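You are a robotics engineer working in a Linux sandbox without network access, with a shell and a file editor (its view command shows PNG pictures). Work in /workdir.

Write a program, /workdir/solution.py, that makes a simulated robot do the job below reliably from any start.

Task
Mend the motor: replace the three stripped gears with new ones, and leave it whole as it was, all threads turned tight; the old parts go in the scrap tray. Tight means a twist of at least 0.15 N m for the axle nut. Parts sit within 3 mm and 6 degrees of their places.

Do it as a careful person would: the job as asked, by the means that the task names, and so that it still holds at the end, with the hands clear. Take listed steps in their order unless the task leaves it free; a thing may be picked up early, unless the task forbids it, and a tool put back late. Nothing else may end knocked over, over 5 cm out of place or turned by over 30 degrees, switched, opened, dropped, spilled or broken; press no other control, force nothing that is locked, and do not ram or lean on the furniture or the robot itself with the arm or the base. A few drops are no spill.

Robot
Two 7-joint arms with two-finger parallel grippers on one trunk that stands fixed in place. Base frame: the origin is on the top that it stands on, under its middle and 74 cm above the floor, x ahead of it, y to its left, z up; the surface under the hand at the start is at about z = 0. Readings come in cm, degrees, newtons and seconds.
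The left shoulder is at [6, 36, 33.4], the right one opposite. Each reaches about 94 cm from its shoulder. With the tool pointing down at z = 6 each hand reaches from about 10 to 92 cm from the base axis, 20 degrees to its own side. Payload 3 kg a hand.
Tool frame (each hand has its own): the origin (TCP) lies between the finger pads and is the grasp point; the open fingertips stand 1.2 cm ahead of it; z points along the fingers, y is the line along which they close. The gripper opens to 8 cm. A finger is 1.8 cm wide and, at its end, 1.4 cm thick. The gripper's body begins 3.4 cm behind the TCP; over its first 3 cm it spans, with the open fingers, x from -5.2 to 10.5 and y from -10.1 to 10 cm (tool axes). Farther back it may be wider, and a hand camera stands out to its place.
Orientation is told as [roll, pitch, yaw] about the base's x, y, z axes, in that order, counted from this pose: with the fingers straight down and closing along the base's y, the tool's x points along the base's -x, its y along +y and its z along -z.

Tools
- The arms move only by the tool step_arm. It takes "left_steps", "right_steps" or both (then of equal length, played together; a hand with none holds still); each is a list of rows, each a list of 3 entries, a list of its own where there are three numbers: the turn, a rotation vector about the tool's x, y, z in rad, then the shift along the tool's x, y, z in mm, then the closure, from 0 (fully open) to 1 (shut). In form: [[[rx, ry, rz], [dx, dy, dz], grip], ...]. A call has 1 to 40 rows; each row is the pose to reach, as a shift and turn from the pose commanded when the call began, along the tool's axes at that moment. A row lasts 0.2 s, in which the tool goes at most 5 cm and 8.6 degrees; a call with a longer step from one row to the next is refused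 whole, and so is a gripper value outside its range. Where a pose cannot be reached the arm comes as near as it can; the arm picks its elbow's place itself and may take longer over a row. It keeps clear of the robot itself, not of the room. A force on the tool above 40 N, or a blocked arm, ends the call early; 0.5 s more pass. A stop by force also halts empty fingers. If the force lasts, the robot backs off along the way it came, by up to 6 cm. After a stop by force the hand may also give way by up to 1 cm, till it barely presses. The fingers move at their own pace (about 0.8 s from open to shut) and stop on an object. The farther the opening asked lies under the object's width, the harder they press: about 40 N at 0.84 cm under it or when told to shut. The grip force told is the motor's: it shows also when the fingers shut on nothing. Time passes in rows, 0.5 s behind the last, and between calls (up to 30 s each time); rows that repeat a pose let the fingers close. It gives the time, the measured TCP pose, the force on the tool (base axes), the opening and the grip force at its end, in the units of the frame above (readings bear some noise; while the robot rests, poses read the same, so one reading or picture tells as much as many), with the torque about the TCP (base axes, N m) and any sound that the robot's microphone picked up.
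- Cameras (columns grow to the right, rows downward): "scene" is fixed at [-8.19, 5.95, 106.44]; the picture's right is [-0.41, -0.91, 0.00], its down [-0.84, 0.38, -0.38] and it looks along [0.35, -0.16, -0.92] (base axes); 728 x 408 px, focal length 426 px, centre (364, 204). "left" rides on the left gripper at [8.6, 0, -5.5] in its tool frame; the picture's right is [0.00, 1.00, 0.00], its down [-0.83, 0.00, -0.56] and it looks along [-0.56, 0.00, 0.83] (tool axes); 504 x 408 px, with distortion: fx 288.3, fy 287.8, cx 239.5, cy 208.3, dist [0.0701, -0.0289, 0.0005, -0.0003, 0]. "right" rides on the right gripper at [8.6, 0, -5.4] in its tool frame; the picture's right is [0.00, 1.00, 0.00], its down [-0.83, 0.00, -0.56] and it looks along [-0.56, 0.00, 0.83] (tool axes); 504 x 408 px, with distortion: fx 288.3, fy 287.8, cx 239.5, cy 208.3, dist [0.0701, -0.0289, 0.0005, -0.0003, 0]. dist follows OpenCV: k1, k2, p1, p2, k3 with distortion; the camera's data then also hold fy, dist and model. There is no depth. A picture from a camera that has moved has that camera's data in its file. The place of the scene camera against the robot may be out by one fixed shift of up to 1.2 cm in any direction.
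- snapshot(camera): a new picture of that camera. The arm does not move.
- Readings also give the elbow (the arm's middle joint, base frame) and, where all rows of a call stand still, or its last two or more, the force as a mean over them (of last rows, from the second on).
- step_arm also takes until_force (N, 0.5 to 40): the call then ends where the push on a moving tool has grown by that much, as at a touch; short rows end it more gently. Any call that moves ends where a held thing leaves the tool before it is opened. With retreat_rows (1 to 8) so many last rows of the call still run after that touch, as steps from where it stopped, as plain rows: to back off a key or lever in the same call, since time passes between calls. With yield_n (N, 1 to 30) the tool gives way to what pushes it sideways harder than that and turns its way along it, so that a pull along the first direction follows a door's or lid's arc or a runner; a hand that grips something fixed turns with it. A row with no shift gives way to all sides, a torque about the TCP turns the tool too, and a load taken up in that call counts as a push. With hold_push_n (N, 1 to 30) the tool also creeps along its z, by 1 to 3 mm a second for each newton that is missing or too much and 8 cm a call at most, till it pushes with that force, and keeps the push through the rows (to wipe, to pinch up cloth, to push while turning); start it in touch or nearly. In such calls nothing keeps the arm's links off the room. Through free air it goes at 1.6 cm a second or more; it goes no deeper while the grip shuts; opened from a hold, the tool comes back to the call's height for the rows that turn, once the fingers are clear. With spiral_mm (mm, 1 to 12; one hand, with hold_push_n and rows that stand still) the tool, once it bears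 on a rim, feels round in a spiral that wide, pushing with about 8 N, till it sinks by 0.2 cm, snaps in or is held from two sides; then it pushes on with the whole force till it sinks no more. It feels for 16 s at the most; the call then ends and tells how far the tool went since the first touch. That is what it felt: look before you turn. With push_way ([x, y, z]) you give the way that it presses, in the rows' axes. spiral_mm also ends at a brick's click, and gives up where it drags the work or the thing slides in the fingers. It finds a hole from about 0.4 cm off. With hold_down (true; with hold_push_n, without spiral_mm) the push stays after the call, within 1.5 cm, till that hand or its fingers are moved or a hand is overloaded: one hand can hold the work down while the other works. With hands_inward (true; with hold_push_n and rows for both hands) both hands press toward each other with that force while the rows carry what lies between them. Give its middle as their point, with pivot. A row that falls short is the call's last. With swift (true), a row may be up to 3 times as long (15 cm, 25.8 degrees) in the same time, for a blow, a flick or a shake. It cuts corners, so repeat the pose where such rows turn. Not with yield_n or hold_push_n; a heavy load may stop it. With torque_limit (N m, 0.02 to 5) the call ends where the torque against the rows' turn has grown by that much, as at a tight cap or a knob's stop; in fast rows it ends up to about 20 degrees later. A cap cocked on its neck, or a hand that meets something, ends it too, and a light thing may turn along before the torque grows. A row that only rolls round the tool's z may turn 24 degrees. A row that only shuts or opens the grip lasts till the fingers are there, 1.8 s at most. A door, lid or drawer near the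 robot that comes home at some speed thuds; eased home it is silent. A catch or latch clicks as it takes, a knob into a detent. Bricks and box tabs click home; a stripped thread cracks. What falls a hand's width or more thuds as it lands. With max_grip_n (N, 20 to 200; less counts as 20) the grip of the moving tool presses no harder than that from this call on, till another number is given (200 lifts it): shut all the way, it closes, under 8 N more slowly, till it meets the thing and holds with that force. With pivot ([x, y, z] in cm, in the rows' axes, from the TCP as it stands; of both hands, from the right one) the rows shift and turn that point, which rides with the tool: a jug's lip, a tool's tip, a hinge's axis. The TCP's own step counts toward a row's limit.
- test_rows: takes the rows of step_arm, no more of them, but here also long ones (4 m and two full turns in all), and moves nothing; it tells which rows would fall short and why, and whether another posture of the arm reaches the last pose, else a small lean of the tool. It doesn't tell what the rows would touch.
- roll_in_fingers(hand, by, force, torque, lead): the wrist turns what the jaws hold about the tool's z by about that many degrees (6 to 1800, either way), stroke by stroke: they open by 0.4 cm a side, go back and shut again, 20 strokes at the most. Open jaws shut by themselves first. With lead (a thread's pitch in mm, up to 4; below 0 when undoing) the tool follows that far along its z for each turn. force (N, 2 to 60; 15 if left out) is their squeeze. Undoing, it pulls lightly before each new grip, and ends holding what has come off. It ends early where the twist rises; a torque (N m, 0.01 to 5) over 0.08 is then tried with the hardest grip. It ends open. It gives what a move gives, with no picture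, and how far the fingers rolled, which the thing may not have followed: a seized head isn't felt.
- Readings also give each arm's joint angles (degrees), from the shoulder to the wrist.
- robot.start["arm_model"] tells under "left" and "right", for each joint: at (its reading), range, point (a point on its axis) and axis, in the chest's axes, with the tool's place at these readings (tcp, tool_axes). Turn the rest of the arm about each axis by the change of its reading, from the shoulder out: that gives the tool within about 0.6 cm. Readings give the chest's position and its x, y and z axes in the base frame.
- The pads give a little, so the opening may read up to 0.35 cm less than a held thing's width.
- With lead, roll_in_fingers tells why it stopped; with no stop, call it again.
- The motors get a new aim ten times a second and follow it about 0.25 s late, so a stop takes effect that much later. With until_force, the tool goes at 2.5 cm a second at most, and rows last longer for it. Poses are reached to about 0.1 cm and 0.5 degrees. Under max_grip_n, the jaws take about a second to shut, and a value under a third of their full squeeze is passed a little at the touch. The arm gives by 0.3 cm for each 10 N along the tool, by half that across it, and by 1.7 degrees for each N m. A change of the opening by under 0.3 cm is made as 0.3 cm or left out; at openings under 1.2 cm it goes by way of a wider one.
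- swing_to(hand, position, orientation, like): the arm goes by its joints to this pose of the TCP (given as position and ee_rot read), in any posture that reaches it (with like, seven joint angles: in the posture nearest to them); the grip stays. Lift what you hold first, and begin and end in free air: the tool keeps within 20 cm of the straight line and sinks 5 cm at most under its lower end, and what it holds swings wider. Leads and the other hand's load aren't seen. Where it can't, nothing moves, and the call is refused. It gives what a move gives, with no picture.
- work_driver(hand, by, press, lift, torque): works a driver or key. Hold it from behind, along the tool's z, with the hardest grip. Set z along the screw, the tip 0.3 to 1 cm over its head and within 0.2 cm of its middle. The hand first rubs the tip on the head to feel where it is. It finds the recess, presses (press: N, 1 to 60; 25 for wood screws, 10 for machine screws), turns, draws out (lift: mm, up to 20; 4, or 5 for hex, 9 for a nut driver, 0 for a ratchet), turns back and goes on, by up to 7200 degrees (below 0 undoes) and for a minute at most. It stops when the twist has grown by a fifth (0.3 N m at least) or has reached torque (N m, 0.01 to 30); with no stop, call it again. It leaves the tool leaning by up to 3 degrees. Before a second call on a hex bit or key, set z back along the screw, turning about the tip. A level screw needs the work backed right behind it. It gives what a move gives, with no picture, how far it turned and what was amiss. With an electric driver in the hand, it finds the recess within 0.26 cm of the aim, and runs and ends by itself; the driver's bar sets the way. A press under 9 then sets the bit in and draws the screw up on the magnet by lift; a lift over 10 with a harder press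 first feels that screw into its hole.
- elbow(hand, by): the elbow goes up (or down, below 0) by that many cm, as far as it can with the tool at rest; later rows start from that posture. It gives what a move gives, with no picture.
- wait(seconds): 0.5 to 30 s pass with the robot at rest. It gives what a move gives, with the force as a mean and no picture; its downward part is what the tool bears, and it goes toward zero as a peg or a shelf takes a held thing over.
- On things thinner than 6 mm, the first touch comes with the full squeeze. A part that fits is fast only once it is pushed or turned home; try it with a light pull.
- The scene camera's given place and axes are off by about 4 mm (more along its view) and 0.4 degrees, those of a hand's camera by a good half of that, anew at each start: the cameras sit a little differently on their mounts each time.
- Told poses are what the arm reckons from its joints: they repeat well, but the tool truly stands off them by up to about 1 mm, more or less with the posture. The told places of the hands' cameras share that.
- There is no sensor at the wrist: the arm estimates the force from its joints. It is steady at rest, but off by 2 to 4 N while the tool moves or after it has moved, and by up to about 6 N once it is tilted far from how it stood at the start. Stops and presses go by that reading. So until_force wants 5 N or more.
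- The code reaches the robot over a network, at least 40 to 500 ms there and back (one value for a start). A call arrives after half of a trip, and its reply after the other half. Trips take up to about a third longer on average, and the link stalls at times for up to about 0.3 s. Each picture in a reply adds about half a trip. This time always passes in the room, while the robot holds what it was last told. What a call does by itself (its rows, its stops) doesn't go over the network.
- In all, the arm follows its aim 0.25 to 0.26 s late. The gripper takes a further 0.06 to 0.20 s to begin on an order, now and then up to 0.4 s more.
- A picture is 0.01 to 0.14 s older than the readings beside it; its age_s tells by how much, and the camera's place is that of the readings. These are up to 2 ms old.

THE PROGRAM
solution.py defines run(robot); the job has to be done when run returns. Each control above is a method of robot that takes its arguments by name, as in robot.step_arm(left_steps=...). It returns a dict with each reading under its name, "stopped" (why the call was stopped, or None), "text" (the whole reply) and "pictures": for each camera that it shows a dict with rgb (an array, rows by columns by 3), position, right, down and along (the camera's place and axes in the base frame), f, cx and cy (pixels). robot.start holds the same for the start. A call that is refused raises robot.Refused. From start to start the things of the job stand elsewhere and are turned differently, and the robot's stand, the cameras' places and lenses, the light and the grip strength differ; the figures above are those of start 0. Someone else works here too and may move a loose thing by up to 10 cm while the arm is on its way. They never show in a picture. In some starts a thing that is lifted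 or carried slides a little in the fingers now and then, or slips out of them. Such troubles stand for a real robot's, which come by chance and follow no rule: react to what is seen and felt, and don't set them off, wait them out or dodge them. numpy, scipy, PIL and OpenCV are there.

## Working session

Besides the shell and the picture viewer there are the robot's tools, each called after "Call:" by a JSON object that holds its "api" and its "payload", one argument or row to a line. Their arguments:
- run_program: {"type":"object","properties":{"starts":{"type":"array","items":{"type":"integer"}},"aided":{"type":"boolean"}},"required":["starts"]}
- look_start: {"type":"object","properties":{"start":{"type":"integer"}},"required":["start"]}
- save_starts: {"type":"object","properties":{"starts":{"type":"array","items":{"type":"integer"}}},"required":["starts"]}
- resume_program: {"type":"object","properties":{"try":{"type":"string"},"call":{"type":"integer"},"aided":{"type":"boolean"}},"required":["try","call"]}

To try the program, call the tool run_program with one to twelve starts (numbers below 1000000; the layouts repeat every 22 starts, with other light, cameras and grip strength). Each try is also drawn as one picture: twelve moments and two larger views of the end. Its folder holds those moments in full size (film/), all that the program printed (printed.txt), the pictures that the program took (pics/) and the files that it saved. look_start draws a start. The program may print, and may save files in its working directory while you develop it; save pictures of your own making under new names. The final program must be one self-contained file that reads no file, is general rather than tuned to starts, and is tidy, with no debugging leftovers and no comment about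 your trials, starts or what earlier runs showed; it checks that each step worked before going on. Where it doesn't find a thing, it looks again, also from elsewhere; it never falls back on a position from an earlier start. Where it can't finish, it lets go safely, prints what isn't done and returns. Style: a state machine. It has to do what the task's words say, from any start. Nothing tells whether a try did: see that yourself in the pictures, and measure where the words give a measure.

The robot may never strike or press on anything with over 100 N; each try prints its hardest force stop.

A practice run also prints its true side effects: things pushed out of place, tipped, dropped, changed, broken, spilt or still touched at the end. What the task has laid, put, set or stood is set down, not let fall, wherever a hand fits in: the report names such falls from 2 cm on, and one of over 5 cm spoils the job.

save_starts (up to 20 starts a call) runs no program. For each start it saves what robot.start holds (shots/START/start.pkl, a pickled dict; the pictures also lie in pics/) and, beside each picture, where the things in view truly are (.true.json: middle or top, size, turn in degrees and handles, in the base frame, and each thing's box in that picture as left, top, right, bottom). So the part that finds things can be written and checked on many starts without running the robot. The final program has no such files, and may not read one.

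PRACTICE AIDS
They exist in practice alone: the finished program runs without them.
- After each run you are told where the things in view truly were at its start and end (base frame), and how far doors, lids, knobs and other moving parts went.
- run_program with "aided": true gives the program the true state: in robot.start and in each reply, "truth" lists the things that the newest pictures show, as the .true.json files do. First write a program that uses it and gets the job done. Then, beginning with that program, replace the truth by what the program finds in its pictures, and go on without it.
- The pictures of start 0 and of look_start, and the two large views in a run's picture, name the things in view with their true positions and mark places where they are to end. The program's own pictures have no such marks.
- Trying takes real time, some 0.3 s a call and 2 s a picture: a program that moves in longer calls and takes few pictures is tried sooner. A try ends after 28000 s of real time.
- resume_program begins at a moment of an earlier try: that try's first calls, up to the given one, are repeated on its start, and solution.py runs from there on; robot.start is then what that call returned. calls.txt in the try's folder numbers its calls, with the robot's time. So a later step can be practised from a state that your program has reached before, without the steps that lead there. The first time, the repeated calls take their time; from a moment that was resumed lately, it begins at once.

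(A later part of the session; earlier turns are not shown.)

View /tmp/m.png

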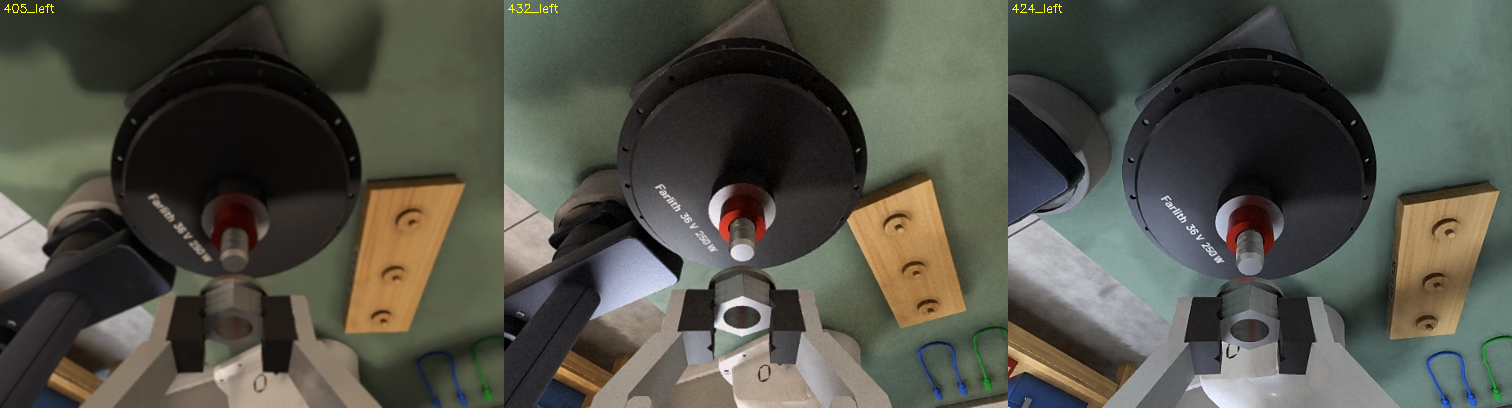

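```bash
cd /workdir && cat src/c_eyes.py
```

```text
# ---------------------------------------------------------------- edge models

def circle(radius, z, centre=(0, 0), count=None):
    """Points on an edge, each with the edge's direction there."""
    count = count or int(np.clip(24 * radius, 16, 90))
    angles = np.arange(count) * 360 / count
    return np.c_[centre + radius * heading(angles), np.full(count, z), heading(angles + 90), np.zeros(count)]


def segment(start, end, count):
    start, change = np.array(start, float), np.subtract(end, start)
    points = start + np.outer((np.arange(count) + 0.5) / count, change)
    return np.c_[points, np.tile(change / np.linalg.norm(change), (count, 1))]


def around(count, *edges):
    """The edges, mirrored about the x axis and repeated evenly round the z axis."""
    edges = np.vstack(edges)
    edges = np.vstack([edges, edges * [1, -1, 1, 1, -1, 1]]).reshape(-1, 3)
    turns = Rotation.from_euler('z', np.arange(count) * 360 / count, degrees=True).as_matrix()
    return np.vstack([(edges @ turn.T).reshape(-1, 6) for turn in turns])


def rectangle(corners, count):
    return np.vstack([segment(a, b, count) for a, b in zip(corners, np.roll(corners, 1, 0))])


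def shell_rims():
    return [circle(6.94, 5.52), circle(6.11, 6.27), circle(5.91, SHELL_DECK), circle(1.71, 8.0),
            around(18, circle(0.15, 5.52, (6.56, 0), 8)[:4])]


class Shape:
    """What a thing looks like: its edges, the colour of a face, the cylinders that hide edges,
    the likeness that is enough to know it by, its rough outline where that differs,
    and how far it may take on the colours of what it mirrors."""

    def __init__(self, edges, period, colour, face, solids=(), enough=0.35, rough=None, sheen=0.0):
        self.edges, self.period, self.solids, self.enough = np.vstack(edges), period, solids, enough
        self.colour, self.face, self.sheen = colour, face[:, :3], sheen
        self.radius = distance(self.edges, [0, 0]).max()
        self.rough = Shape(rough, 0, colour, face, solids, enough=0.65) if rough else self


def gear_shape(colour):
    bearing_rings = [circle(radius, 1.2, count=24) for radius in (0.4, 0.61, 0.93, 1.1)]
    teeth = around(GEAR_TEETH, segment([1.88, 0.13, 1.2], [2.15, 0.06, 1.2], 2))
    return Shape([*bearing_rings, teeth], TOOTH, colour, circle(1.5, 1.2, count=8), [(1.8, 0, 1.12)],
                 rough=[circle(1.98, 1.2, count=32), circle(1.02, 1.2, count=32)])


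SHELL_SOLIDS = ((6.05, 0, 6.25), (6.85, 5.25, 5.4), (1.62, 6, 7.9))
HEX_CORNER, HEX_FLAT = np.array([1.12, 0]), 0.97 * heading(30)
SHAPES = {
    NUT: Shape([circle(0.63, 1.2, count=24), circle(1.25, 0.23),
                around(6, segment([*HEX_CORNER, 1.2], [*HEX_FLAT, 1.2], 3), segment([*HEX_CORNER, 0.26], [*HEX_CORNER, 1.2], 2),
                       segment([*HEX_CORNER, 0.26], [*HEX_FLAT, 0.26], 2))],
               60, 'grey', circle(0.8, 1.2, count=8), [(0.88, 0, 1.12)], enough=0.3),
    SPACER: Shape([circle(1.09, 1.3), circle(0.65, 1.3, count=24), circle(1.09, 0)],
                  0, 'red', circle(0.87, 1.3, count=8), [(1.07, 0, 1.22)], enough=0.5),
    SHELL: Shape([*shell_rims(), circle(0.62, 8.0)], 20, 'grey', circle(4, 6.5, count=8), SHELL_SOLIDS),
    PLATE: Shape([circle(1.45, 1.4), circle(0.65, 1.4, count=24),
                  around(3, circle(0.89, 0.27, (PIN_CIRCLE, 0), 20)[:5], circle(0.45, 0.27, (PIN_CIRCLE, 0), 12)[:6],
                         segment([1.1, 1.31, 0.27], [3.45, 0.89, 0.27], 8))],
                 120, 'grey', circle(1.05, 1.4, count=8), [(1.43, 0, 1.32)]),
    OLD_GEAR: gear_shape('orange'),
    NEW_GEAR: gear_shape('grey')}


def all_round(kind, underside, solids):
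    """A part's shape with the edges of its underside too."""
    shape = SHAPES[kind]
    inside = np.c_[shape.face[:, :2], np.full(len(shape.face), kind.height / 2)]
    return Shape([shape.edges, *underside], shape.period, shape.colour, inside, solids, enough=0.3, sheen=0.9 * (kind is NUT))


GEAR_UNDERSIDE = [SHAPES[NEW_GEAR].edges * [1, 1, 0, 1, 1, 1]]
ALL_ROUND = {
    NUT: all_round(NUT, [circle(1.25, 0), circle(0.63, 0, count=24)], [(0.88, 0.08, 1.12), (1.15, 0.05, 0.18)]),
    SPACER: all_round(SPACER, [circle(0.65, 0, count=24)], [(1.05, 0.08, 1.22)]),
    SHELL: all_round(SHELL, [], SHELL_SOLIDS),
    PLATE: all_round(PLATE, [circle(0.65, 0, count=24)], [(1.4, 0.08, 1.32)]),
    OLD_GEAR: all_round(OLD_GEAR, GEAR_UNDERSIDE, [(2.1, 0.08, 1.1)]),
    NEW_GEAR: all_round(NEW_GEAR, GEAR_UNDERSIDE, [(2.1, 0.08, 1.1)])}
CLOSED_MOTOR = Shape([*shell_rims(), circle(1.07, 8.0), circle(1.25, 9.45)], 20, 'grey', circle(4, 6.5, count=8),
                     SHELL_SOLIDS + ((1.03, 8, 9.3), (1.2, 9.35, 9.42), (0.9, 9.3, 10.45), (0.55, 10, 10.8)))
ROUND_PIN = [circle(radius, z, (PIN_CIRCLE, 0), 24)[:12] for radius, z in ((0.38, 10.18), (0.61, 9.5), (0.93, 9.5))]
OPEN_MOTOR = Shape([circle(4.6, 8.28), circle(5.05, 7.0), circle(5.96, 5.18), circle(0.48, 15.84), around(3, *ROUND_PIN)],
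                   120, 'grey', circle(3.8, 8.3, count=8), [(4.55, 7, 8.2), (5.0, 5, 6.9), (0.55, 8, 15.7)], enough=0.25)
CORNERS = np.array([[1, 1], [1, -1], [-1, -1], [-1, 1]])


def tray_rim(inset, count):
    return rectangle(np.c_[CORNERS * (TRAY_SIZE / 2 - inset), np.full(4, TRAY_RIM)], count)


TRAY_FACE = np.vstack([tray_rim(0.6, 4), circle(5.5, TRAY_RIM, count=8)])
TRAY = Shape([tray_rim(0, 20)], 180, 'red', TRAY_FACE, enough=0.5)
NEAR_TRAY = Shape([tray_rim(0, 20), tray_rim(0.3, 20)], 180, 'red', TRAY_FACE, enough=0.5)
LEAFLET = Shape([rectangle([[x, y * LEAFLET_WIDTH / 2, LEAFLET_SLOPE * x]
                            for x, y in (CORNERS + [1, 0]) * [LEAFLET_HEIGHT / LEAFLET_SLOPE / 2, 1]], 20)],
                360, 'grey', segment([3, -18, 3 * LEAFLET_SLOPE], [3, 18, 3 * LEAFLET_SLOPE], 8))


# ---------------------------------------------------------------- pictures

def sample(image, pixels):
    flat = pixels.reshape(-1, 2).astype(np.float32)
    padded = np.resize(flat, (len(flat) // 1000 + 1, 1000, 2))
    values = cv2.remap(image, padded, None, cv2.INTER_LINEAR, borderMode=cv2.BORDER_REPLICATE)
    return values.reshape(-1, *image.shape[2:])[:len(flat)].reshape(pixels.shape[:-1] + image.shape[2:])


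def edge_field(image, blur):
    """For each pixel, a vector at twice the gradient's angle, of length near 1 on a clear edge."""
    smooth = cv2.GaussianBlur(image, (0, 0), blur)
    level = cv2.GaussianBlur(image.mean(2), (0, 0), 2 * blur)[..., None] + 25
    across, down = (cv2.Sobel(smooth, cv2.CV_32F, *order) * blur / (8 * level) for order in ((1, 0), (0, 1)))
    field = np.dstack([(across ** 2 - down ** 2).mean(2), 2 * (across * down).mean(2)])
    return field / (np.linalg.norm(field, axis=2, keepdims=True) + 0.03 ** 2)


def colour_maps(image):
    """Where the picture shows each of the colours that tell the things apart."""
    red, green, blue = np.moveaxis(np.log(cv2.GaussianBlur(image, (0, 0), 0.8) + 3), -1, 0)
    warmth, greenness = red - green, green - (red + blue) / 2
    table = (greenness > 0.075) & (warmth < 0.02)
    maps = {'table': table, 'red': warmth > 0.55, 'orange': (warmth > 0.15) & (warmth < 0.65),
            'grey': ~table & (abs(warmth - 0.03) < 0.2)}
    return {name: where.astype(np.float32) for name, where in maps.items()}


class View:
    """A picture from a hand's camera."""

    def __init__(self, arm):
        picture = arm.robot.snapshot(camera=arm.name)['pictures'][arm.name]
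        self.arm, self.hand, self.yaw, self.opening = arm, frame(arm.pose), arm.pose[5], arm.width
        self.image = picture['rgb'].astype(np.float32)
        self.told = np.eye(4)
        self.told[:3, :3] = np.transpose([picture[key] for key in ('right', 'down', 'along')])
        self.told[:3, 3] = carried(self.hand, arm.camera_place)
        self.focus = np.array([picture['f'], picture.get('fy', picture['f'])])
        self.centre = np.array([picture['cx'], picture['cy']])
        self.lens = picture.get('dist', np.zeros(5))
        self.colours, self.fields = colour_maps(self.image / self.colour_cast()), {}

    def colour_cast(self):
        """The gains of red, green and blue, as the open fingers have shown them in this camera's pictures."""
        if self.opening > FULL_OPENING - 1:
            links = [[-0.9, side * (self.opening / 2 + 0.35 + 0.55 * z), z] for side in (-1, 1) for z in (1.0, 1.3, 1.6)]
            greys = sample(self.image, self.pixels(carried(self.hand, np.array(links)))) + 1
            self.arm.greys += list(greys / greys[:, 1:2])
        return np.median(self.arm.greys, 0)

    @property
    def camera(self):
        return self.told @ frame(self.arm.mount)

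    def pixels(self, points):
        camera = self.camera
        seen = (points - camera[:3, 3]) @ camera[:3, :3]
        x, y = np.moveaxis(np.clip(seen[..., :2] / np.maximum(seen[..., 2:], 0.1), -1.2, 1.2), -1, 0)
        k1, k2, p1, p2, k3 = self.lens
        r2 = x * x + y * y
        gain = 1 + r2 * (k1 + r2 * (k2 + r2 * k3))
        return self.centre + self.focus * np.stack([x * gain + 2 * p1 * x * y + p2 * (r2 + 2 * x * x),
                                                    y * gain + 2 * p2 * x * y + p1 * (r2 + 2 * y * y)], -1)

    def scale(self, point):
        """Pixels to the cm at that point."""
        return self.focus[0] / np.linalg.norm(point[:3] - self.camera[:3, 3])

    def within(self, pixels, border=3):
        return np.all((pixels > border) & (pixels < np.array(self.image.shape[1::-1]) - 1 - border), -1)

    def shows(self, points, solids=()):
        """Which points lie in the picture and behind neither the fingers nor a (pose, cylinder)."""
        eye = self.camera[:3, 3]
        in_hand = carried(np.linalg.inv(self.hand), np.vstack([eye, points]))
        depth = np.linspace(-1.2, 3.3, 16)
        share = (depth - in_hand[0, 2]) / np.minimum(in_hand[1:, 2:] - in_hand[0, 2], -0.01)
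        x, y = (in_hand[0, k] + share * (in_hand[1:, k, None] - in_hand[0, k]) for k in (0, 1))
        flare = np.maximum(depth - 0.8, 0)
        outward = abs(y) - self.opening / 2
        hidden = ((share < 1) & (abs(x) < 1.05 + 0.2 * flare) & (outward > 0.3 * flare - 0.15)
                  & (outward < 1.6 + 0.9 * flare)).any(1)
        rays = (eye - points) / np.linalg.norm(eye - points, axis=1, keepdims=True)
        for pose, (radius, bottom, top) in solids:
            along = points[:, None] + rays[:, None] * np.geomspace(0.12, 14, 40)[:, None]
            inside = carried(np.linalg.inv(frame(pose)), along)
            hidden |= ((distance(inside, [0, 0]) < radius) & (inside[..., 2] > bottom) & (inside[..., 2] < top)).any(1)
        return self.within(self.pixels(points)) & ~hidden

    def visible(self, shape, pose, solids=()):
        own = [(pose, solid) for solid in shape.solids]
        return shape.edges[self.shows(carried(frame(pose), shape.edges[:, :3]), own + list(solids))]

    def coloured(self, colour, points):
        pixels = self.pixels(points)
        return np.where(self.within(pixels), sample(self.colours[colour], pixels), 0.4)

    def tint(self, shape, face):
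        """How well the colour at the points of a face suits the shape, up to 1."""
        return shape.sheen + (1 - shape.sheen) * self.coloured(shape.colour, face).mean(-1)

    def trace(self, edges, pose, shifts=0.0):
        """The edges' pixels and normals in the picture."""
        matrix = frame(pose)
        points = carried(matrix, edges[:, :3]) + shifts
        pixels = self.pixels(points)
        tangents = self.pixels(points + 0.01 * edges[:, 3:] @ matrix[:3, :3].T) - pixels
        normals = tangents[..., ::-1] * [1, -1]
        return pixels, normals / (np.linalg.norm(normals, axis=-1, keepdims=True) + 1e-9)

    def match(self, edges, pose, shifts=0.0, blur=1.0):
        """How well the edges lie on the picture's, up to 1, for each shift of the pose."""
        if blur not in self.fields:
            self.fields[blur] = edge_field(self.image, blur)
        pixels, normals = self.trace(edges, pose, shifts)
        field, (x, y) = sample(self.fields[blur], pixels), np.moveaxis(normals, -1, 0)
        agreement = (field[..., 0] * (x * x - y * y) + field[..., 1] * 2 * x * y) * self.within(pixels)
        return agreement.sum(-1) / max(len(edges), 1)

    def nearest_edges(self, pixels, normals, reach):
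        """How far along each normal the picture's edge lies, and how clear it is."""
        steps = np.arange(-reach - 2, reach + 2.1, 0.5)
        lines = pixels[:, None] + steps[:, None] * normals[:, None]
        sideways = normals[:, None, ::-1] * [1, -1]
        colours = sum(sample(self.image, lines + k * sideways) for k in (-0.7, 0, 0.7)) / 3
        slopes = np.linalg.norm(ndimage.gaussian_filter1d(colours, 1.3, axis=1, order=1), axis=2)
        peaks = (slopes >= np.roll(slopes, 1, 1)) & (slopes >= np.roll(slopes, -1, 1)) & (abs(steps) <= reach)
        clarity = peaks * slopes / (slopes + 0.04 * (colours.mean((1, 2))[:, None] + 25))
        best = np.clip((clarity * np.exp(-0.5 * (steps / reach) ** 2)).argmax(1), 1, len(steps) - 2)
        before, peak, after = (slopes[np.arange(len(best)), best + k] for k in (-1, 0, 1))
        offsets = steps[best] + 0.25 * (after - before) / np.maximum(2 * peak - before - after, 1e-3)
        return offsets, clarity[np.arange(len(best)), best] ** 2


# ---------------------------------------------------------------- fitting models to pictures

LYING = (1, 1, 0.005, 0.05, 0.05, 3)     # spreads of x, y, z, roll, pitch and yaw
HELD = (1, 1, 0.2, 3, 3, 3)
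TUMBLED = (1, 1, 1, 15, 15, 15)
MOUNT_SPREAD = (0.25, 0.25, 0.5, 0.3, 0.3, 0.3)


def refine(views, shape, pose, spread, solids=(), reaches=(3, 2, 2, 1.5), with_mount=False):
    """Moves a model onto the pictures' edges, within the given spread of each of its six numbers.
    With with_mount, the camera's place on its mount is found along with it."""
    arm = views[0].arm
    spread = np.r_[spread, MOUNT_SPREAD if with_mount else ()]
    values = np.r_[pose, arm.mount]
    expected = np.r_[pose, np.zeros(6)][:len(spread)]
    seen = [view.visible(shape, pose, solids) for view in views]

    def traces(values):
        arm.mount = values[6:]
        return [view.trace(edges, values[:6]) for view, edges in zip(views, seen)]

    if min(map(len, seen)) < 10:
        return pose
    for reach in reaches:
        now = traces(values)
        offsets, clarity = np.hstack([view.nearest_edges(*trace, reach) for view, trace in zip(views, now)])
        pixels, normals = np.concatenate(now, 1)
        slopes = np.transpose([((np.concatenate(traces(values + 0.01 * unit), 1)[0] - pixels) * normals).sum(1) * 100
                               for unit in np.eye(12)[:len(spread)]]) * spread
        change, away = np.zeros(len(spread)), (values[:len(spread)] - expected) / spread
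        for _ in range(5):
            weights = clarity / (1 + ((offsets - slopes @ change) / (0.3 * reach)) ** 2)
            change = np.linalg.solve(slopes.T * weights @ slopes + np.eye(len(spread)), slopes.T * weights @ offsets - away)
        values[:len(spread)] += change * spread
    arm.mount = values[6:]
    return values[:6]


def level_shifts(reach, step):
    steps = step * np.arange(-(reach // step), reach // step + 1)
    return np.stack(np.meshgrid(steps, steps, [0]), -1).reshape(-1, 1, 3)


def likeness(view, shape, pose, solids=()):
    """How well the model lies on the picture, up to 1."""
    edges = view.visible(shape, pose, solids)
    face = carried(frame(pose), shape.face)
    face = face[view.shows(face, solids)]
    if not len(edges) or not len(face):
        return 0.0
    return view.match(edges, pose) * view.tint(shape, face) * min(1.0, 2 * len(edges) / len(shape.edges))


def uniqueness(view, shape, pose, solids=()):
    """The likeness, less what is left of it when the model slides off, as it could along a straight edge."""
    slides = circle(shape.radius, 0, count=120)[:, None, :3]
    return likeness(view, shape, pose, solids) - 0.7 * view.match(view.visible(shape, pose, solids), pose, slides).max()


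def candidates(view, shape, guess, reach, turn, blur):
    """Poses at the guess's height where the shape's colour and blurred edges are, the best first."""
    face = carried(frame(guess), shape.face)
    shifts = level_shifts(reach, blur / view.scale(guess))
    shifts = shifts[view.coloured(shape.colour, face + shifts).mean(1) > 0.45]
    shifts = shifts[view.shows(face.mean(0) + shifts[:, 0]) | (distance(shifts[:, 0], [0, 0]) < 1)]
    if not len(shifts):
        return []
    edges = shape.edges[np.linspace(0, len(shape.edges) - 1, 48).astype(int)]
    turn = min(turn, shape.period / 2)
    poses = [turned(guess, by) for by in np.arange(-turn, turn + 0.1, 4.5)]
    scores = np.array([view.match(edges, pose, shifts, blur)
                       * view.coloured(shape.colour, carried(frame(pose), shape.face) + shifts).mean(1) for pose in poses])
    found, best = [], scores.max(0)
    while len(found) < 8 and best.max() > max(0.1, 0.5 * scores.max()):
        k = best.argmax()
        found.append(poses[scores[:, k].argmax()] + np.r_[shifts[k, 0], 0, 0, 0])
        best[distance(shifts[:, 0], shifts[k, 0]) < 0.3 * shape.radius] = 0
    return found


def nudged(view, shape, pose, solids):
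    """The best pose within a few pixels, at any turn of a finely repeating shape."""
    edges, scale = view.visible(shape, pose, solids), view.scale(pose)
    shifts = level_shifts(3.3 / scale, 0.8 / scale)
    turn = shape.period / 2 if shape.period <= 20 else 3
    poses = [turned(pose, by) for by in np.arange(-turn, turn + 0.01, np.degrees(1.2 / (shape.radius * scale)))]
    scores = np.array([view.match(edges, option, shifts) for option in poses])
    k, n = np.unravel_index(scores.argmax(), scores.shape)
    return poses[k] + np.r_[shifts[n, 0], 0, 0, 0]


def locate(view, shape, guess, reach, solids=(), turn=180.0, spread=LYING):
    """The (likeness, pose) of what looks like the shape within reach of a guess, the best first."""
    blur = max(1.4, round(shape.radius * view.scale(guess) / 25, 1))
    found = []
    for pose in candidates(view, shape.rough, guess, reach, turn, blur):
        pose = refine([view], shape.rough, pose, spread, solids, reaches=(2 * blur, blur + 1))
        fine = shape if view.scale(pose) > 10 else shape.rough
        pose = refine([view], fine, nudged(view, fine, pose, solids), spread, solids, reaches=(2, 1.5))
        score = likeness(view, fine, pose, solids)
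        if score > fine.enough:
            found.append((score, pose))
    return distinct(found, shape.radius)


def likeliest(found):
    """The entry with the highest likeness."""
    return max(found, key=lambda entry: entry[0])


def distinct(found, apart):
    found = sorted(found, key=lambda entry: -entry[0])
    return [(score, pose) for k, (score, pose) in enumerate(found)
            if all(distance(pose, better) > apart for _, better in found[:k])]


def fit_mount(views, shape, guess, depth):
    """Fits a thing's pose and the camera's mount, beginning with the camera so far ahead of its told place."""
    arm = views[0].arm
    arm.mount = np.array([0, 0, depth, 0, 0, 0])
    places, shifts = [], level_shifts(0.5, 0.05)
    for view in views:
        found = candidates(view, shape, guess, 2.5, 0, blur=3.0) or [guess]
        scores = view.match(view.visible(shape, found[0])[::2], found[0], shifts, blur=2.0)
        places += list(found[0][:2] + shifts[scores.argmax(), 0, :2])
    turns = np.vstack([np.c_[np.eye(2), view.hand[:2, :2]] for view in views])
    place, offset = np.linalg.lstsq(turns, places, rcond=None)[0].reshape(2, 2)
    arm.mount[:3] -= (views[0].hand[:3, :2] @ offset) @ views[0].told[:3, :3]
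    pose = refine(views, shape, np.r_[place, guess[2:]], LYING, reaches=(5, 4, 3), with_mount=True)
    return sum(likeness(view, shape, pose) for view in views), pose, arm.mount


def calibrate(views, shape, guess):
    """Finds how the camera sits on its mount from views of one thing from several sides, and gives its pose."""
    fits = [fit_mount(views, shape, guess, depth) for depth in np.linspace(-1.05, 1.05, 7)]
    _, pose, views[0].arm.mount = likeliest(fits)
    pose = max((turned(pose, by) for by in np.arange(0, shape.period, 0.5)),
               key=lambda option: sum(likeness(view, shape, option) for view in views))
    return refine(views, shape, pose, LYING, with_mount=True)


def open_motor(views, guess):
    """The pose of the open motor near a guess, from two opposite views of it; None unless they agree."""
    poses = []
    for view in views:
        found = [hit for by in range(-12, 13, 4) for hit in locate(view, OPEN_MOTOR, turned(guess, by), 3, turn=0)]
        poses += [likeliest(found)[1]] if found else []
    print('  . CORE', [pose - guess for pose in poses])  # dev
    agreed = len(poses) == 2 and distance(*poses) < 0.45 and abs(poses[0][5] - poses[1][5]) < 3
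    return np.mean(poses, 0) if agreed else None


def in_fingers(view, kind, guess):
    """The pose of a held part, which may have slid or tipped in the fingers; None if it isn't there."""
    shape = SHAPES[kind]
    starts = [guess] if slant(frame(guess)) < 4 else [guess, kind.level_at(kind.middle(guess), guess[5])]
    found = [hit for start, sunk in product(starts, (0, 0.35, 0.7))
             for hit in locate(view, shape, raised(start, -sunk), 0.6, spread=HELD)]
    if not found:
        return None
    pose = likeliest(found)[1]
    if kind is SHELL:
        pose[5] = guess[5] + wrap(pose[5] - guess[5], shape.period)
    if abs(pose[2] - guess[2]) > 0.15 or np.linalg.norm(pose[3:5] - guess[3:5]) > 2.5:
        return pose
    return refine([view], shape, np.r_[pose[:2], guess[2:5], pose[5]], LYING)


def on_post(view, kind, home, solids):
    """The pose of a part that is on its axle or pin, at any height; None if it isn't there."""
    found = []
    for z in np.arange(kind.seat, kind.entry + 0.5, 0.5):
        for score, pose in locate(view, SHAPES[kind], at_height(home, z), 0.4, solids):
            ray = pose[:3] + [0, 0, kind.height] - view.camera[:3, 3]
            pose[:3] += ray * ((home - pose)[:2] @ ray[:2]) / (ray[:2] @ ray[:2])
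            if distance(pose, home) < 0.3 and abs(pose[2] - z) < 0.6:
                found.append((score, pose))
    return likeliest(found)[1] if found else None


def patches(view, kind, guess, reach):
    """The (contrast, place) of patches of a part's size and colour, at the guess's height, the best first."""
    shifts = level_shifts(reach, 0.25 * kind.radius)
    shifts = shifts[view.within(view.pixels(guess[:3] + shifts[:, 0]))]
    inner, outer = (view.coloured(SHAPES[kind].colour, guess[:3] + circle(share * kind.radius, 0, count=12)[:, :3] + shifts).mean(1)
                    for share in (0.6, 1.7))
    contrast = inner - outer
    found = [(contrast[k], guess[:3] + shifts[k, 0]) for k in np.argsort(-contrast)[:150] if contrast[k] > 0.45]
    return [hit for hit in distinct(found, kind.radius) if view.shows(hit[1][None])[0]]


def tray_floor_round(view, place):
    """Whether the view shows the tray's floor round a gear at that place."""
    ring = circle(2.8, TRAY_FLOOR, place[:2])[:, :3]
    ring = ring[view.shows(ring)]
    return (view.coloured('red', ring) - 2 * view.coloured('table', ring)).sum() > 0.25 * len(ring)


def slants(kind):
    """The angles from the upright near which a part may come to rest."""
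    return (0, 20, 40, 65, 90) if kind.reversible else (0, 20, 45, 107, 180) if kind is NUT else (0, 20)


def attitudes(kind, middle, tip):
    """Poses with the given middle that cover the ways in which a part may lie at that slant."""
    for way in np.linspace(0, 360, 1 + int(20 * np.sin(np.radians(tip)) ** 0.7), endpoint=False):
        for spin in {NUT: (0, 30), PLATE: range(0, 120, 15)}.get(kind, (0,)):
            turn = Rotation.from_euler('ZXZ', [way, tip, spin], degrees=True)
            yield np.r_[middle - turn.apply([0, 0, kind.height / 2]), turn.as_euler('xyz', degrees=True)]


def tumbled(views, kind, middle, solids=(), toward=None):
    """The likeness and pose of a part that lies any way up near a point, from several views of it.
    It may also lie some way along the line from there toward the camera that saw the point."""
    shape, step = ALL_ROUND[kind], max(0.2, 0.07 * kind.radius)
    span = step * np.arange(-7, 8)
    shifts = np.stack(np.meshgrid(span, span, span if toward is None else np.arange(span[0], 3.5, step)), -1).reshape(-1, 1, 3)
    if toward is not None:
        shifts[..., :2] += shifts[..., 2:] * (toward - middle)[:2] / (toward - middle)[2]
        shifts = shifts[middle[2] + shifts[:, 0, 2] > 0.3]
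    blur = round(step * views[0].scale(middle) * 0.6, 1)

    def best_shifted(pose):
        colour = np.mean([view.tint(shape, carried(frame(pose), shape.face) + shifts) for view in views], 0)
        resting = abs(kind.lowest(pose) + shifts[:, 0, 2] - middle[2] + kind.height / 2) < step
        likely = np.argsort(-colour - 0.5 * resting)[:1100]
        seen = [view.visible(shape, pose, solids) for view in views]
        scores = colour[likely] * sum(view.match(edges[::1 + len(edges) // 50], pose, shifts[likely], blur)
                                      for view, edges in zip(views, seen))
        return -scores.max(), pose + np.r_[shifts[likely[scores.argmax()], 0], 0, 0, 0]

    def fitted(pose):
        pose = refine(views, shape, pose, TUMBLED, solids, reaches=(2 * blur, 3, 3))
        spun = [pose_of(frame(pose) @ frame(pose_at([0, 0], 0, spin))) for spin in np.linspace(0, shape.period, 9)]
        pose = max(spun, key=lambda option: sum(likeness(view, shape, option, solids) for view in views))
        pose = refine(views, shape, pose, TUMBLED, solids, reaches=(3, 2, 1.5))
        return np.mean([uniqueness(view, shape, pose, solids) for view in views]), pose

    found = [fitted(pose) for tip in slants(kind)
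             for pose in cheapest_first(map(best_shifted, attitudes(kind, middle, tip)))[:3 if tip < 90 else 6]]
    found += [fitted(kind.level_at(place)) for place in (middle, kind.middle(likeliest(found)[1]))]
    score, pose = likeliest(found)
    if kind.reversible and slant(frame(pose)) > 90:
        pose = pose_of(frame(pose) @ frame(np.array([0, 0, kind.height, 180, 0, 0])))
    return score, pose


def lettering(view, shell):
    """The fine light marks on the shell's top, by radius and by degree of the shell's own angle."""
    radii, angles = np.meshgrid(np.arange(2.6, 5.6, 0.1), np.arange(360), indexing='ij')
    points = carried(frame(shell), np.dstack([radii[..., None] * heading(angles), np.full(radii.shape, SHELL_DECK)]))
    grey = sample(view.image.mean(2), view.pixels(points))
    marks = np.clip(cv2.morphologyEx(np.log(grey + 10), cv2.MORPH_TOPHAT, np.ones((5, 5))) - 0.15, 0, 0.3)
    seen = view.shows(points.reshape(-1, 3), [(shell, (2.0, 6, 8.3)), (shell, (1.5, 8, 11.2))]).reshape(radii.shape)
    return ndimage.gaussian_filter(marks * seen, 1.5, mode=('nearest', 'wrap'))


def by_lettering(view, shell, known):
    """The shell's pose with the one of its eighteen like yaws at which the lettering lies as known."""
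    marks = lettering(view, shell)
    return turned(shell, max(range(-180, 180, 20), key=lambda by: (np.roll(marks, -by, 1) * known).sum()))


class Bench:
    """The bare table, as far as some pictures show it."""
    CORNER, CELLS = np.array([-10, -100]), (110, 200)

    def __init__(self, views):
        cells = np.indices(self.CELLS).reshape(2, -1).T
        points = np.c_[cells + self.CORNER, np.zeros(len(cells))]
        bare = np.any([view.coloured('table', points) > 0.5 for view in views], 0).reshape(self.CELLS)
        bare = ndimage.binary_opening(bare, iterations=2)
        self.map = ndimage.distance_transform_edt(bare) - ndimage.distance_transform_edt(~bare)
        self.far_edge = np.median([np.nonzero(line)[0].max() for line in bare.T if line.any()]) + self.CORNER[0]

    def room(self, points):
        cells = np.clip(np.round(points[..., :2] - self.CORNER).astype(int), 0, np.array(self.CELLS) - 1)
        return self.map[cells[..., 0], cells[..., 1]]

    def clutter(self, points):
        """The gap to whatever covers the table, taken to be twice as high as it is far from bare table."""
        return self.room(points) + 0.5 * points[..., 2]

    def wall(self, points):
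        return self.far_edge - points[..., 0]
```

```bash
cd /workdir && cat dev/data.py; cat runs/045_start408/pics/405_left.json; cat dev/devwrap.py
```

```text
import pickle, cv2, numpy as np, glob
def load(f):
    f=f[:-4] if f.endswith(('.png','.pkl')) else f
    p=pickle.load(open(f+'.pkl','rb')); p['rgb']=cv2.imread(f+'.png')[...,::-1].copy(); p['file']=f; return p
def pic(run,k): return load(glob.glob(f'/workdir/runs/{run}/s{k:03d}_*.pkl')[0])
def proj(p,P):
    Q=np.asarray(P,float)-np.array(p['position']); d=Q@np.array(p['along']); x=Q@np.array(p['right'])/d; y=Q@np.array(p['down'])/d
    k1,k2,p1,p2,k3=p['dist']; r=x*x+y*y; g=1+k1*r+k2*r*r
    return np.stack([p['cx']+p['f']*(x*g+2*p1*x*y+p2*(r+2*x*x)),p['cy']+p['fy']*(y*g+p1*(r+2*y*y)+2*p2*x*y)],-1)
def crop(p,P,half,out=660,gamma=0.7):
    u,v=proj(p,P); s=out/(2*half)
    M=np.array([[s,0,out/2-s*u],[0,s,out/2-s*v]])
    im=cv2.warpAffine(p['rgb'][...,::-1].copy(),M,(out,out),flags=cv2.INTER_CUBIC)
    return (255*(im/255.)**gamma).astype('u1'),M
def thing(p,name,near=None):
    c=[t for t in p['truth'] if t['name']==name]
    if near is not None: c.sort(key=lambda t:np.linalg.norm(np.array(t['centre'])-near))
    return c[0] if c else None
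{"position": [19.28, 9.35, 24.88], "right": [0.8667, -0.4989, -0.0036], "down": [-0.4118, -0.7193, 0.5595], "along": [-0.2817, -0.4834, -0.8288], "f": 288.3, "cx": 239.5, "cy": 208.3, "fy": 287.8, "dist": [0.0701, -0.0289, 0.0005, -0.0003, 0], "model": "radial", "age_s": 0.109}

# ---- development wrapper
import pickle as _pk, time as _tm, sys as _sys, traceback as _tb
_CHAOS = 0.0
_ONLY = None
_SEED = 5
_TIP = False
if _TIP:
    _set_aside, _survey = Job.set_aside, Job.survey
    def survey(self):
        state = _survey(self)
        self.moves = [(self.nut, self.set_aside), (self.spacer, self.set_aside)]
        self.unchecked = []; self.tipped = set()
        return state
    def set_aside(self):
        if self.part.kind.name not in self.tipped:
            self.tipped.add(self.part.kind.name); rng = self.robot.rng; arm = self.arm
            spot = self.shell_spot + rng.uniform(-4, 4, 2) + [4, 0]
            goals = [pose_at(spot, rng.uniform(9, 13), arm.easy_yaw(spot) + arm.side * rng.uniform(-10, 150), rng.uniform(65, 85)) for _ in range(200)]
            goals = [g for g in goals if self.gaps(self.outline(), g).min() > 2.5]
            self.travel([pose_at(spot, 16, arm.easy_yaw(spot))], 0)
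            for g in goals[:20]:
                if arm.can_follow([pose_at(spot, 16, g[5]), at_height(g, 16), g]):
                    arm.move(pose_at(spot, 16, g[5]), at_height(g, 16), g); print('TIP drop', g)
                    arm.set_opening(4); held, self.held = self.held, None
                    self.part.pose = pose_of(frame(arm.pose) @ held)
                    arm.move(at_height(g, 18), pose_at(spot, 18, g[5]))
                    raise Setback('tipped on purpose')
        return _set_aside(self)
    Job.set_aside, Job.survey = set_aside, survey
_DRAG = False
if _DRAG:
    _lift = Job.lift
    def lift(self):
        rng = self.robot.rng
        if not hasattr(self, 'drag_at'): self.drag_at = int(rng.integers(0, 3))
        if self.part.in_motor and self.part.kind is OLD_GEAR and self.part.pin == self.drag_at:
            self.drag_at = None; arm = self.arm
            way = heading(arm.pose[5] + rng.choice([90, -90]) + rng.uniform(-40, 40))
            arm.step(line_through([arm.pose, arm.pose + np.r_[1.7 * way, 0, 0, 0, 0]], 0.06, 1))
            print('DRAG', way)
            raise Setback('dragged on purpose')
        return _lift(self)
    Job.lift = lift
def _job():
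    fr = _sys._getframe(1); last = None
    while fr is not None:
        if fr.f_code.co_name == 'attempt': return fr.f_locals['self'], last
        last = fr.f_code.co_name; fr = fr.f_back
    return None, ''
class _Log:
    def chaos(self, kw):
        job, state = _job()
        if not _CHAOS or job is None or job.held is None or len(kw) > 1 or state not in ('lift', 'set_aside', 'scrap', 'fit'): return False
        key = list(kw)[0]; rows = kw[key]; move = len(job.moves)
        if move not in self.plan:
            self.plan[move] = int(self.rng.integers(3, 36)) if self.rng.random() < _CHAOS and (_ONLY is None or job.part.kind.name in _ONLY) else 10 ** 6
        if rows[0][2] < 1 or len(rows) < 2: return False
        k = self.plan[move]; self.plan[move] -= len(rows)
        if k >= len(rows): return False
        self.plan[move] = 10 ** 6
        g = 1 - (job.arm.width + 1.2) / 8
        kw[key] = rows[:k] + [[r[0], r[1], g] for r in rows[k:k + 3]]
        return True
    def __init__(self, robot):
        self.plan = {}; self.hard = []; self.rng = np.random.default_rng(int(robot.start['pictures']['scene']['rgb'].sum()) + _SEED)
        self._r = robot; self.start = robot.start; self.Refused = robot.Refused; self.last = dict(robot.start); self.n = 0; self.k = 0; self.t0 = _tm.time()
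    def __getattr__(self, name):
        f = getattr(self._r, name)
        def call(**kw):
            drop = name == 'step_arm' and self.chaos(kw)
            r = f(**kw); self.n += 1
            if drop:
                r = dict(f(**{list(kw)[0]: [[[0, 0, 0], [0, 0, 0], 1]]})); r['stopped'] = 'CHAOS the held thing left the tool'; self.n += 1
                print('CHAOS drop')
            if name == 'test_rows':
                t = r['text']
                if 'every row' not in t: print('   test:', t[:150].replace('\n', ' '))
                return r
            self.last.update(r)
            if name == 'snapshot':
                cam = kw['camera']; p = dict(r['pictures'][cam]); p['truth'] = r.get('truth'); p['cam'] = cam
                if cam != 'scene':
                    p['tcp'] = self.last[cam + '_position']; p['ee'] = self.last[cam + '_ee_rot']; p['width'] = self.last[cam + '_grip_width']; p['squeeze'] = self.last[cam + '_grip_force']
                job, p['state'] = _job()
                p['part'] = job.moves[0][0].kind.name if job is not None and job.moves else ''
                tag = f"s{self.k:03d}_{p['state']}_{p['part'].split(' ')[0]}"; self.k += 1
                rgb = p.pop('rgb'); _pk.dump(p, open(tag + '.pkl', 'wb')); cv2.imwrite(tag + '.png', rgb[..., ::-1])
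                print('   pic', tag, f'(call {self.n})')
                return r
            hand = kw.get('hand') or ('left' if 'left_steps' in kw else 'right' if 'right_steps' in kw else None)
            msg = ' '.join(str(r[hand + '_' + k]).replace(' ', '') for k in ('position', 'ee_rot', 'force', 'grip_width', 'joint angles')) if hand else ''
            std = ('t:', 'chest', 'taken', 'head pan', 'stopped') + tuple(h + k for h in ('left', 'right') for k in ('_position', '_ee_rot', '_force:', '_mean', '_torque', '_grip_', '_joint', '_elbow', ' joints allow'))
            extra = [l[:160] for l in r['text'].split('\n') if not l.startswith(std + ('stops so far', 'hardest press')) and not (name == 'elbow' and 'out of reach' in l)]
            hard = [l[:160].split(',')[-1] for l in r['text'].split('\n') if l.startswith(('stops so far', 'hardest press')) and 'hardest' in l]
            if hard != self.hard and hard: print('HARD', name, hard)
            if 'leant' in r['text']: print('LEANT')
            self.hard = hard
            stop = (r['stopped'] or '').replace('the force on the tool changed by as much as was asked', 'touch').split('; the commanded')[0]
            print('  #', self.n, r.get('t'), f'r{_tm.time() - self.t0:.0f}', name if name != 'step_arm' else '', {k: v for k, v in kw.items() if 'steps' not in k and k not in ('hand', 'like', 'position', 'orientation')} or '', msg, 'STOP ' + stop if stop else '', extra or '')
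            return r
        return call
_run = run
def run(robot):
    np.set_printoptions(precision=2, suppress=True, linewidth=200)
    t = _tm.time(); out = _sys.stdout; _sys.stdout = open('log.txt', 'w', buffering=1)
    try: _run(_Log(robot))
    except Exception: _tb.print_exc(file=_sys.stdout)
    print('real seconds', round(_tm.time() - t))
    _sys.stdout.close(); _sys.stdout = out
    lines = [l[:140] for l in open('log.txt').read().split('\n') if l and not l.startswith(('  #', '   pic', '   test', 'STATE', '  .'))]
    print('\n'.join(lines[-3:-1]))
```

Call:
{"api": "save_starts", "payload": {
  "starts": [408,410]
}}

```text
shots/408: start.pkl, pics/000_scene.true.json, pics/000_right.true.json, pics/000_left.true.json
shots/410: start.pkl, pics/000_scene.true.json, pics/000_right.true.json, pics/000_left.true.json
```

```bash
cd /workdir && ls runs/045_start408/pics/*.png | head -14; cat src/a_head.py | sed -n 1,175p
```

```text
runs/045_start408/pics/000_left.png
runs/045_start408/pics/000_right.png
runs/045_start408/pics/000_scene.png
runs/045_start408/pics/009_left.png
runs/045_start408/pics/012_left.png
runs/045_start408/pics/018_left.png
runs/045_start408/pics/023_left.png
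runs/045_start408/pics/028_left.png
runs/045_start408/pics/034_left.png
runs/045_start408/pics/039_left.png
runs/045_start408/pics/043_left.png
runs/045_start408/pics/060_left.png
runs/045_start408/pics/066_left.png
runs/045_start408/pics/072_left.png
"""Mend the hub motor: take it apart, scrap the stripped gears, fit new ones and close it again.

Lengths are in cm and angles in degrees. A pose is [x, y, z, roll, pitch, yaw] in the base frame.
The pose of a part is that of the middle of its underside. The hand's frame has its origin at the
TCP and lies like the base frame when the fingers point straight down at yaw 0, so its camera
stands on its -x side and a positive pitch leans the hand away from the camera.
"""
from dataclasses import dataclass
from itertools import islice, product

import cv2
import numpy as np
from scipy import ndimage
from scipy.spatial.transform import Rotation


# ---------------------------------------------------------------- geometry

def pose_at(xy, z, yaw=0.0, pitch=0.0):
    return np.array([xy[0], xy[1], z, 0.0, pitch, yaw])


def raised(pose, by):
    return pose + [0, 0, by, 0, 0, 0]


def turned(pose, by):
    return pose + [0, 0, 0, 0, 0, by]


def at_height(pose, z):
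    return raised(pose, z - pose[2])


def wrap(angle, period=360.0):
    return (angle + period / 2) % period - period / 2


def heading(angle):
    angle = np.radians(angle)
    return np.stack([np.cos(angle), np.sin(angle)], -1)


def bearing(vector):
    return np.degrees(np.arctan2(vector[..., 1], vector[..., 0]))


def distance(a, b):
    """As seen from above."""
    return np.linalg.norm(np.asarray(a)[..., :2] - np.asarray(b)[..., :2], axis=-1)


def frame(pose):
    matrix = np.eye(4)
    matrix[:3, :3] = Rotation.from_euler('xyz', pose[3:], degrees=True).as_matrix()
    matrix[:3, 3] = pose[:3]
    return matrix


def pose_of(matrix, yaw_near=0.0):
    pose = np.r_[matrix[:3, 3], Rotation.from_matrix(matrix[:3, :3]).as_euler('xyz', degrees=True)]
    pose[5] = yaw_near + wrap(pose[5] - yaw_near)
    return pose


def carried(matrix, points):
    return points @ matrix[:3, :3].T + matrix[:3, 3]


def moved_along(pose, before, after):
    """The pose of a thing once what it rests on has gone from one place on the table to another."""
    return pose_of(frame(pose_at(after, 0, after[5])) @ np.linalg.inv(frame(pose_at(before, 0, before[5]))) @ frame(pose), pose[5])


def leaned(pose, toward, by):
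    """The pose with its top tipped toward a bearing."""
    matrix = frame(pose)
    matrix[:3, :3] = Rotation.from_rotvec(np.r_[by * heading(toward + 90), 0], degrees=True).as_matrix() @ matrix[:3, :3]
    return pose_of(matrix, pose[5])


def slant(matrix):
    """The angle of a frame's z axis from the upright."""
    return np.degrees(np.arccos(np.clip(matrix[2, 2], -1, 1)))


def local(pose, points):
    """Points seen from an upright thing: along its yaw, across it, and their height."""
    along = heading(pose[5])
    offset = points[..., :2] - pose[:2]
    return offset @ along, offset @ [-along[1], along[0]], points[..., 2]


def cheapest_first(options):
    """The options of (cost, option) pairs."""
    return [option for _, option in sorted(options, key=lambda entry: entry[0])]


def line_through(poses, step, turn):
    """Evenly spaced poses on the straight lines from the first pose to the last."""
    line = []
    for start, end in zip(poses, poses[1:]):
        change = end - start
        count = max(np.linalg.norm(change[:3]) / step, np.linalg.norm(change[3:]) / turn, 1)
        line += list(np.linspace(start, end, int(np.ceil(count)) + 1)[1:])
    return line


# ---------------------------------------------------------------- the motor's parts

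@dataclass(frozen=True)
class Kind:
    name: str
    radius: float
    height: float
    seat: float         # height of its underside in the motor
    entry: float        # height of its underside where its bore meets the axle or pin
    grip_height: float  # of the TCP over its underside
    width: float        # between the pads
    opening: float      # of the fingers that clears it in the motor
    leeway: tuple       # by how much less and more the hand may lean and still fit it
    keyed: float = 0.0  # height over its seat from which it goes on only at the right yaw
    lean: float = 0.0   # pitch of the hand that keeps the gripper's body clear of the axle
    reversible: bool = False

    def middle(self, pose):
        return carried(frame(pose), np.array([0, 0, self.height / 2]))

    def level_at(self, middle, yaw=0.0):
        return pose_at(middle, middle[2] - self.height / 2, yaw)

    def rims(self):
        """Points round its underside and its top."""
        rings = (self.radius, 0), (min(self.radius, self.width / 2), self.height)
        return np.vstack([np.c_[radius * heading(np.arange(0, 360, 30)), np.full(12, z)] for radius, z in rings])

    def lowest(self, pose):
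        return carried(frame(pose), self.rims())[:, 2].min()


AXLE_TOP = 15.9
SHELL_DECK = 6.53           # height of the shell's flat top over its underside
PIN_TOP = 10.3
PIN_CIRCLE = 3.375
SUN_TOP = 9.5
GEAR_TEETH = 27
TOOTH = 360 / GEAR_TEETH
THREAD_PITCH_MM = 1.75

NUT = Kind('axle nut', 1.25, 1.2, 14.3, AXLE_TOP, 1.55, 1.9, 3.2, (-4, 4))
SPACER = Kind('spacer', 1.1, 1.3, 13.0, AXLE_TOP, 1.35, 2.15, 3.35, (-21, 21), reversible=True)
SHELL = Kind('hub shell', 7.0, 8.0, 5.0, AXLE_TOP - 6.0, 7.9, 3.4, 4.6, (-8, 8), keyed=1.2)
PLATE = Kind('retaining plate', 4.3, 1.4, 9.6, AXLE_TOP, 1.93, 2.85, 3.75, (-6, 6), keyed=0.7, lean=40)
OLD_GEAR = Kind('stripped gear', 2.175, 1.2, 8.3, PIN_TOP, 1.4, 4.2, 5.4, (-4, 17), reversible=True)
NEW_GEAR = Kind('new gear', 2.175, 1.2, 8.3, PIN_TOP, 1.4, 4.2, 5.4, (-4, 17), keyed=1.2, reversible=True)

BOARD_SIZE, BOARD_TOP, PEG_SEAT = (22.0, 8.0), 1.5, 2.3
TRAY_SIZE, TRAY_RIM, TRAY_FLOOR = np.array([20.0, 13.0]), 3.0, 0.4
LEAFLET_WIDTH, LEAFLET_DEPTH, LEAFLET_HEIGHT, LEAFLET_SLOPE = 42.0, 19.3, 26.5, 1.75


class Setback(Exception):
    """A step did not work out; the job looks again and repeats it."""


class Slipped(Setback):
    """The part has left the fingers."""


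class Lost(Setback):
    """A whole search has not brought the part within reach."""
```

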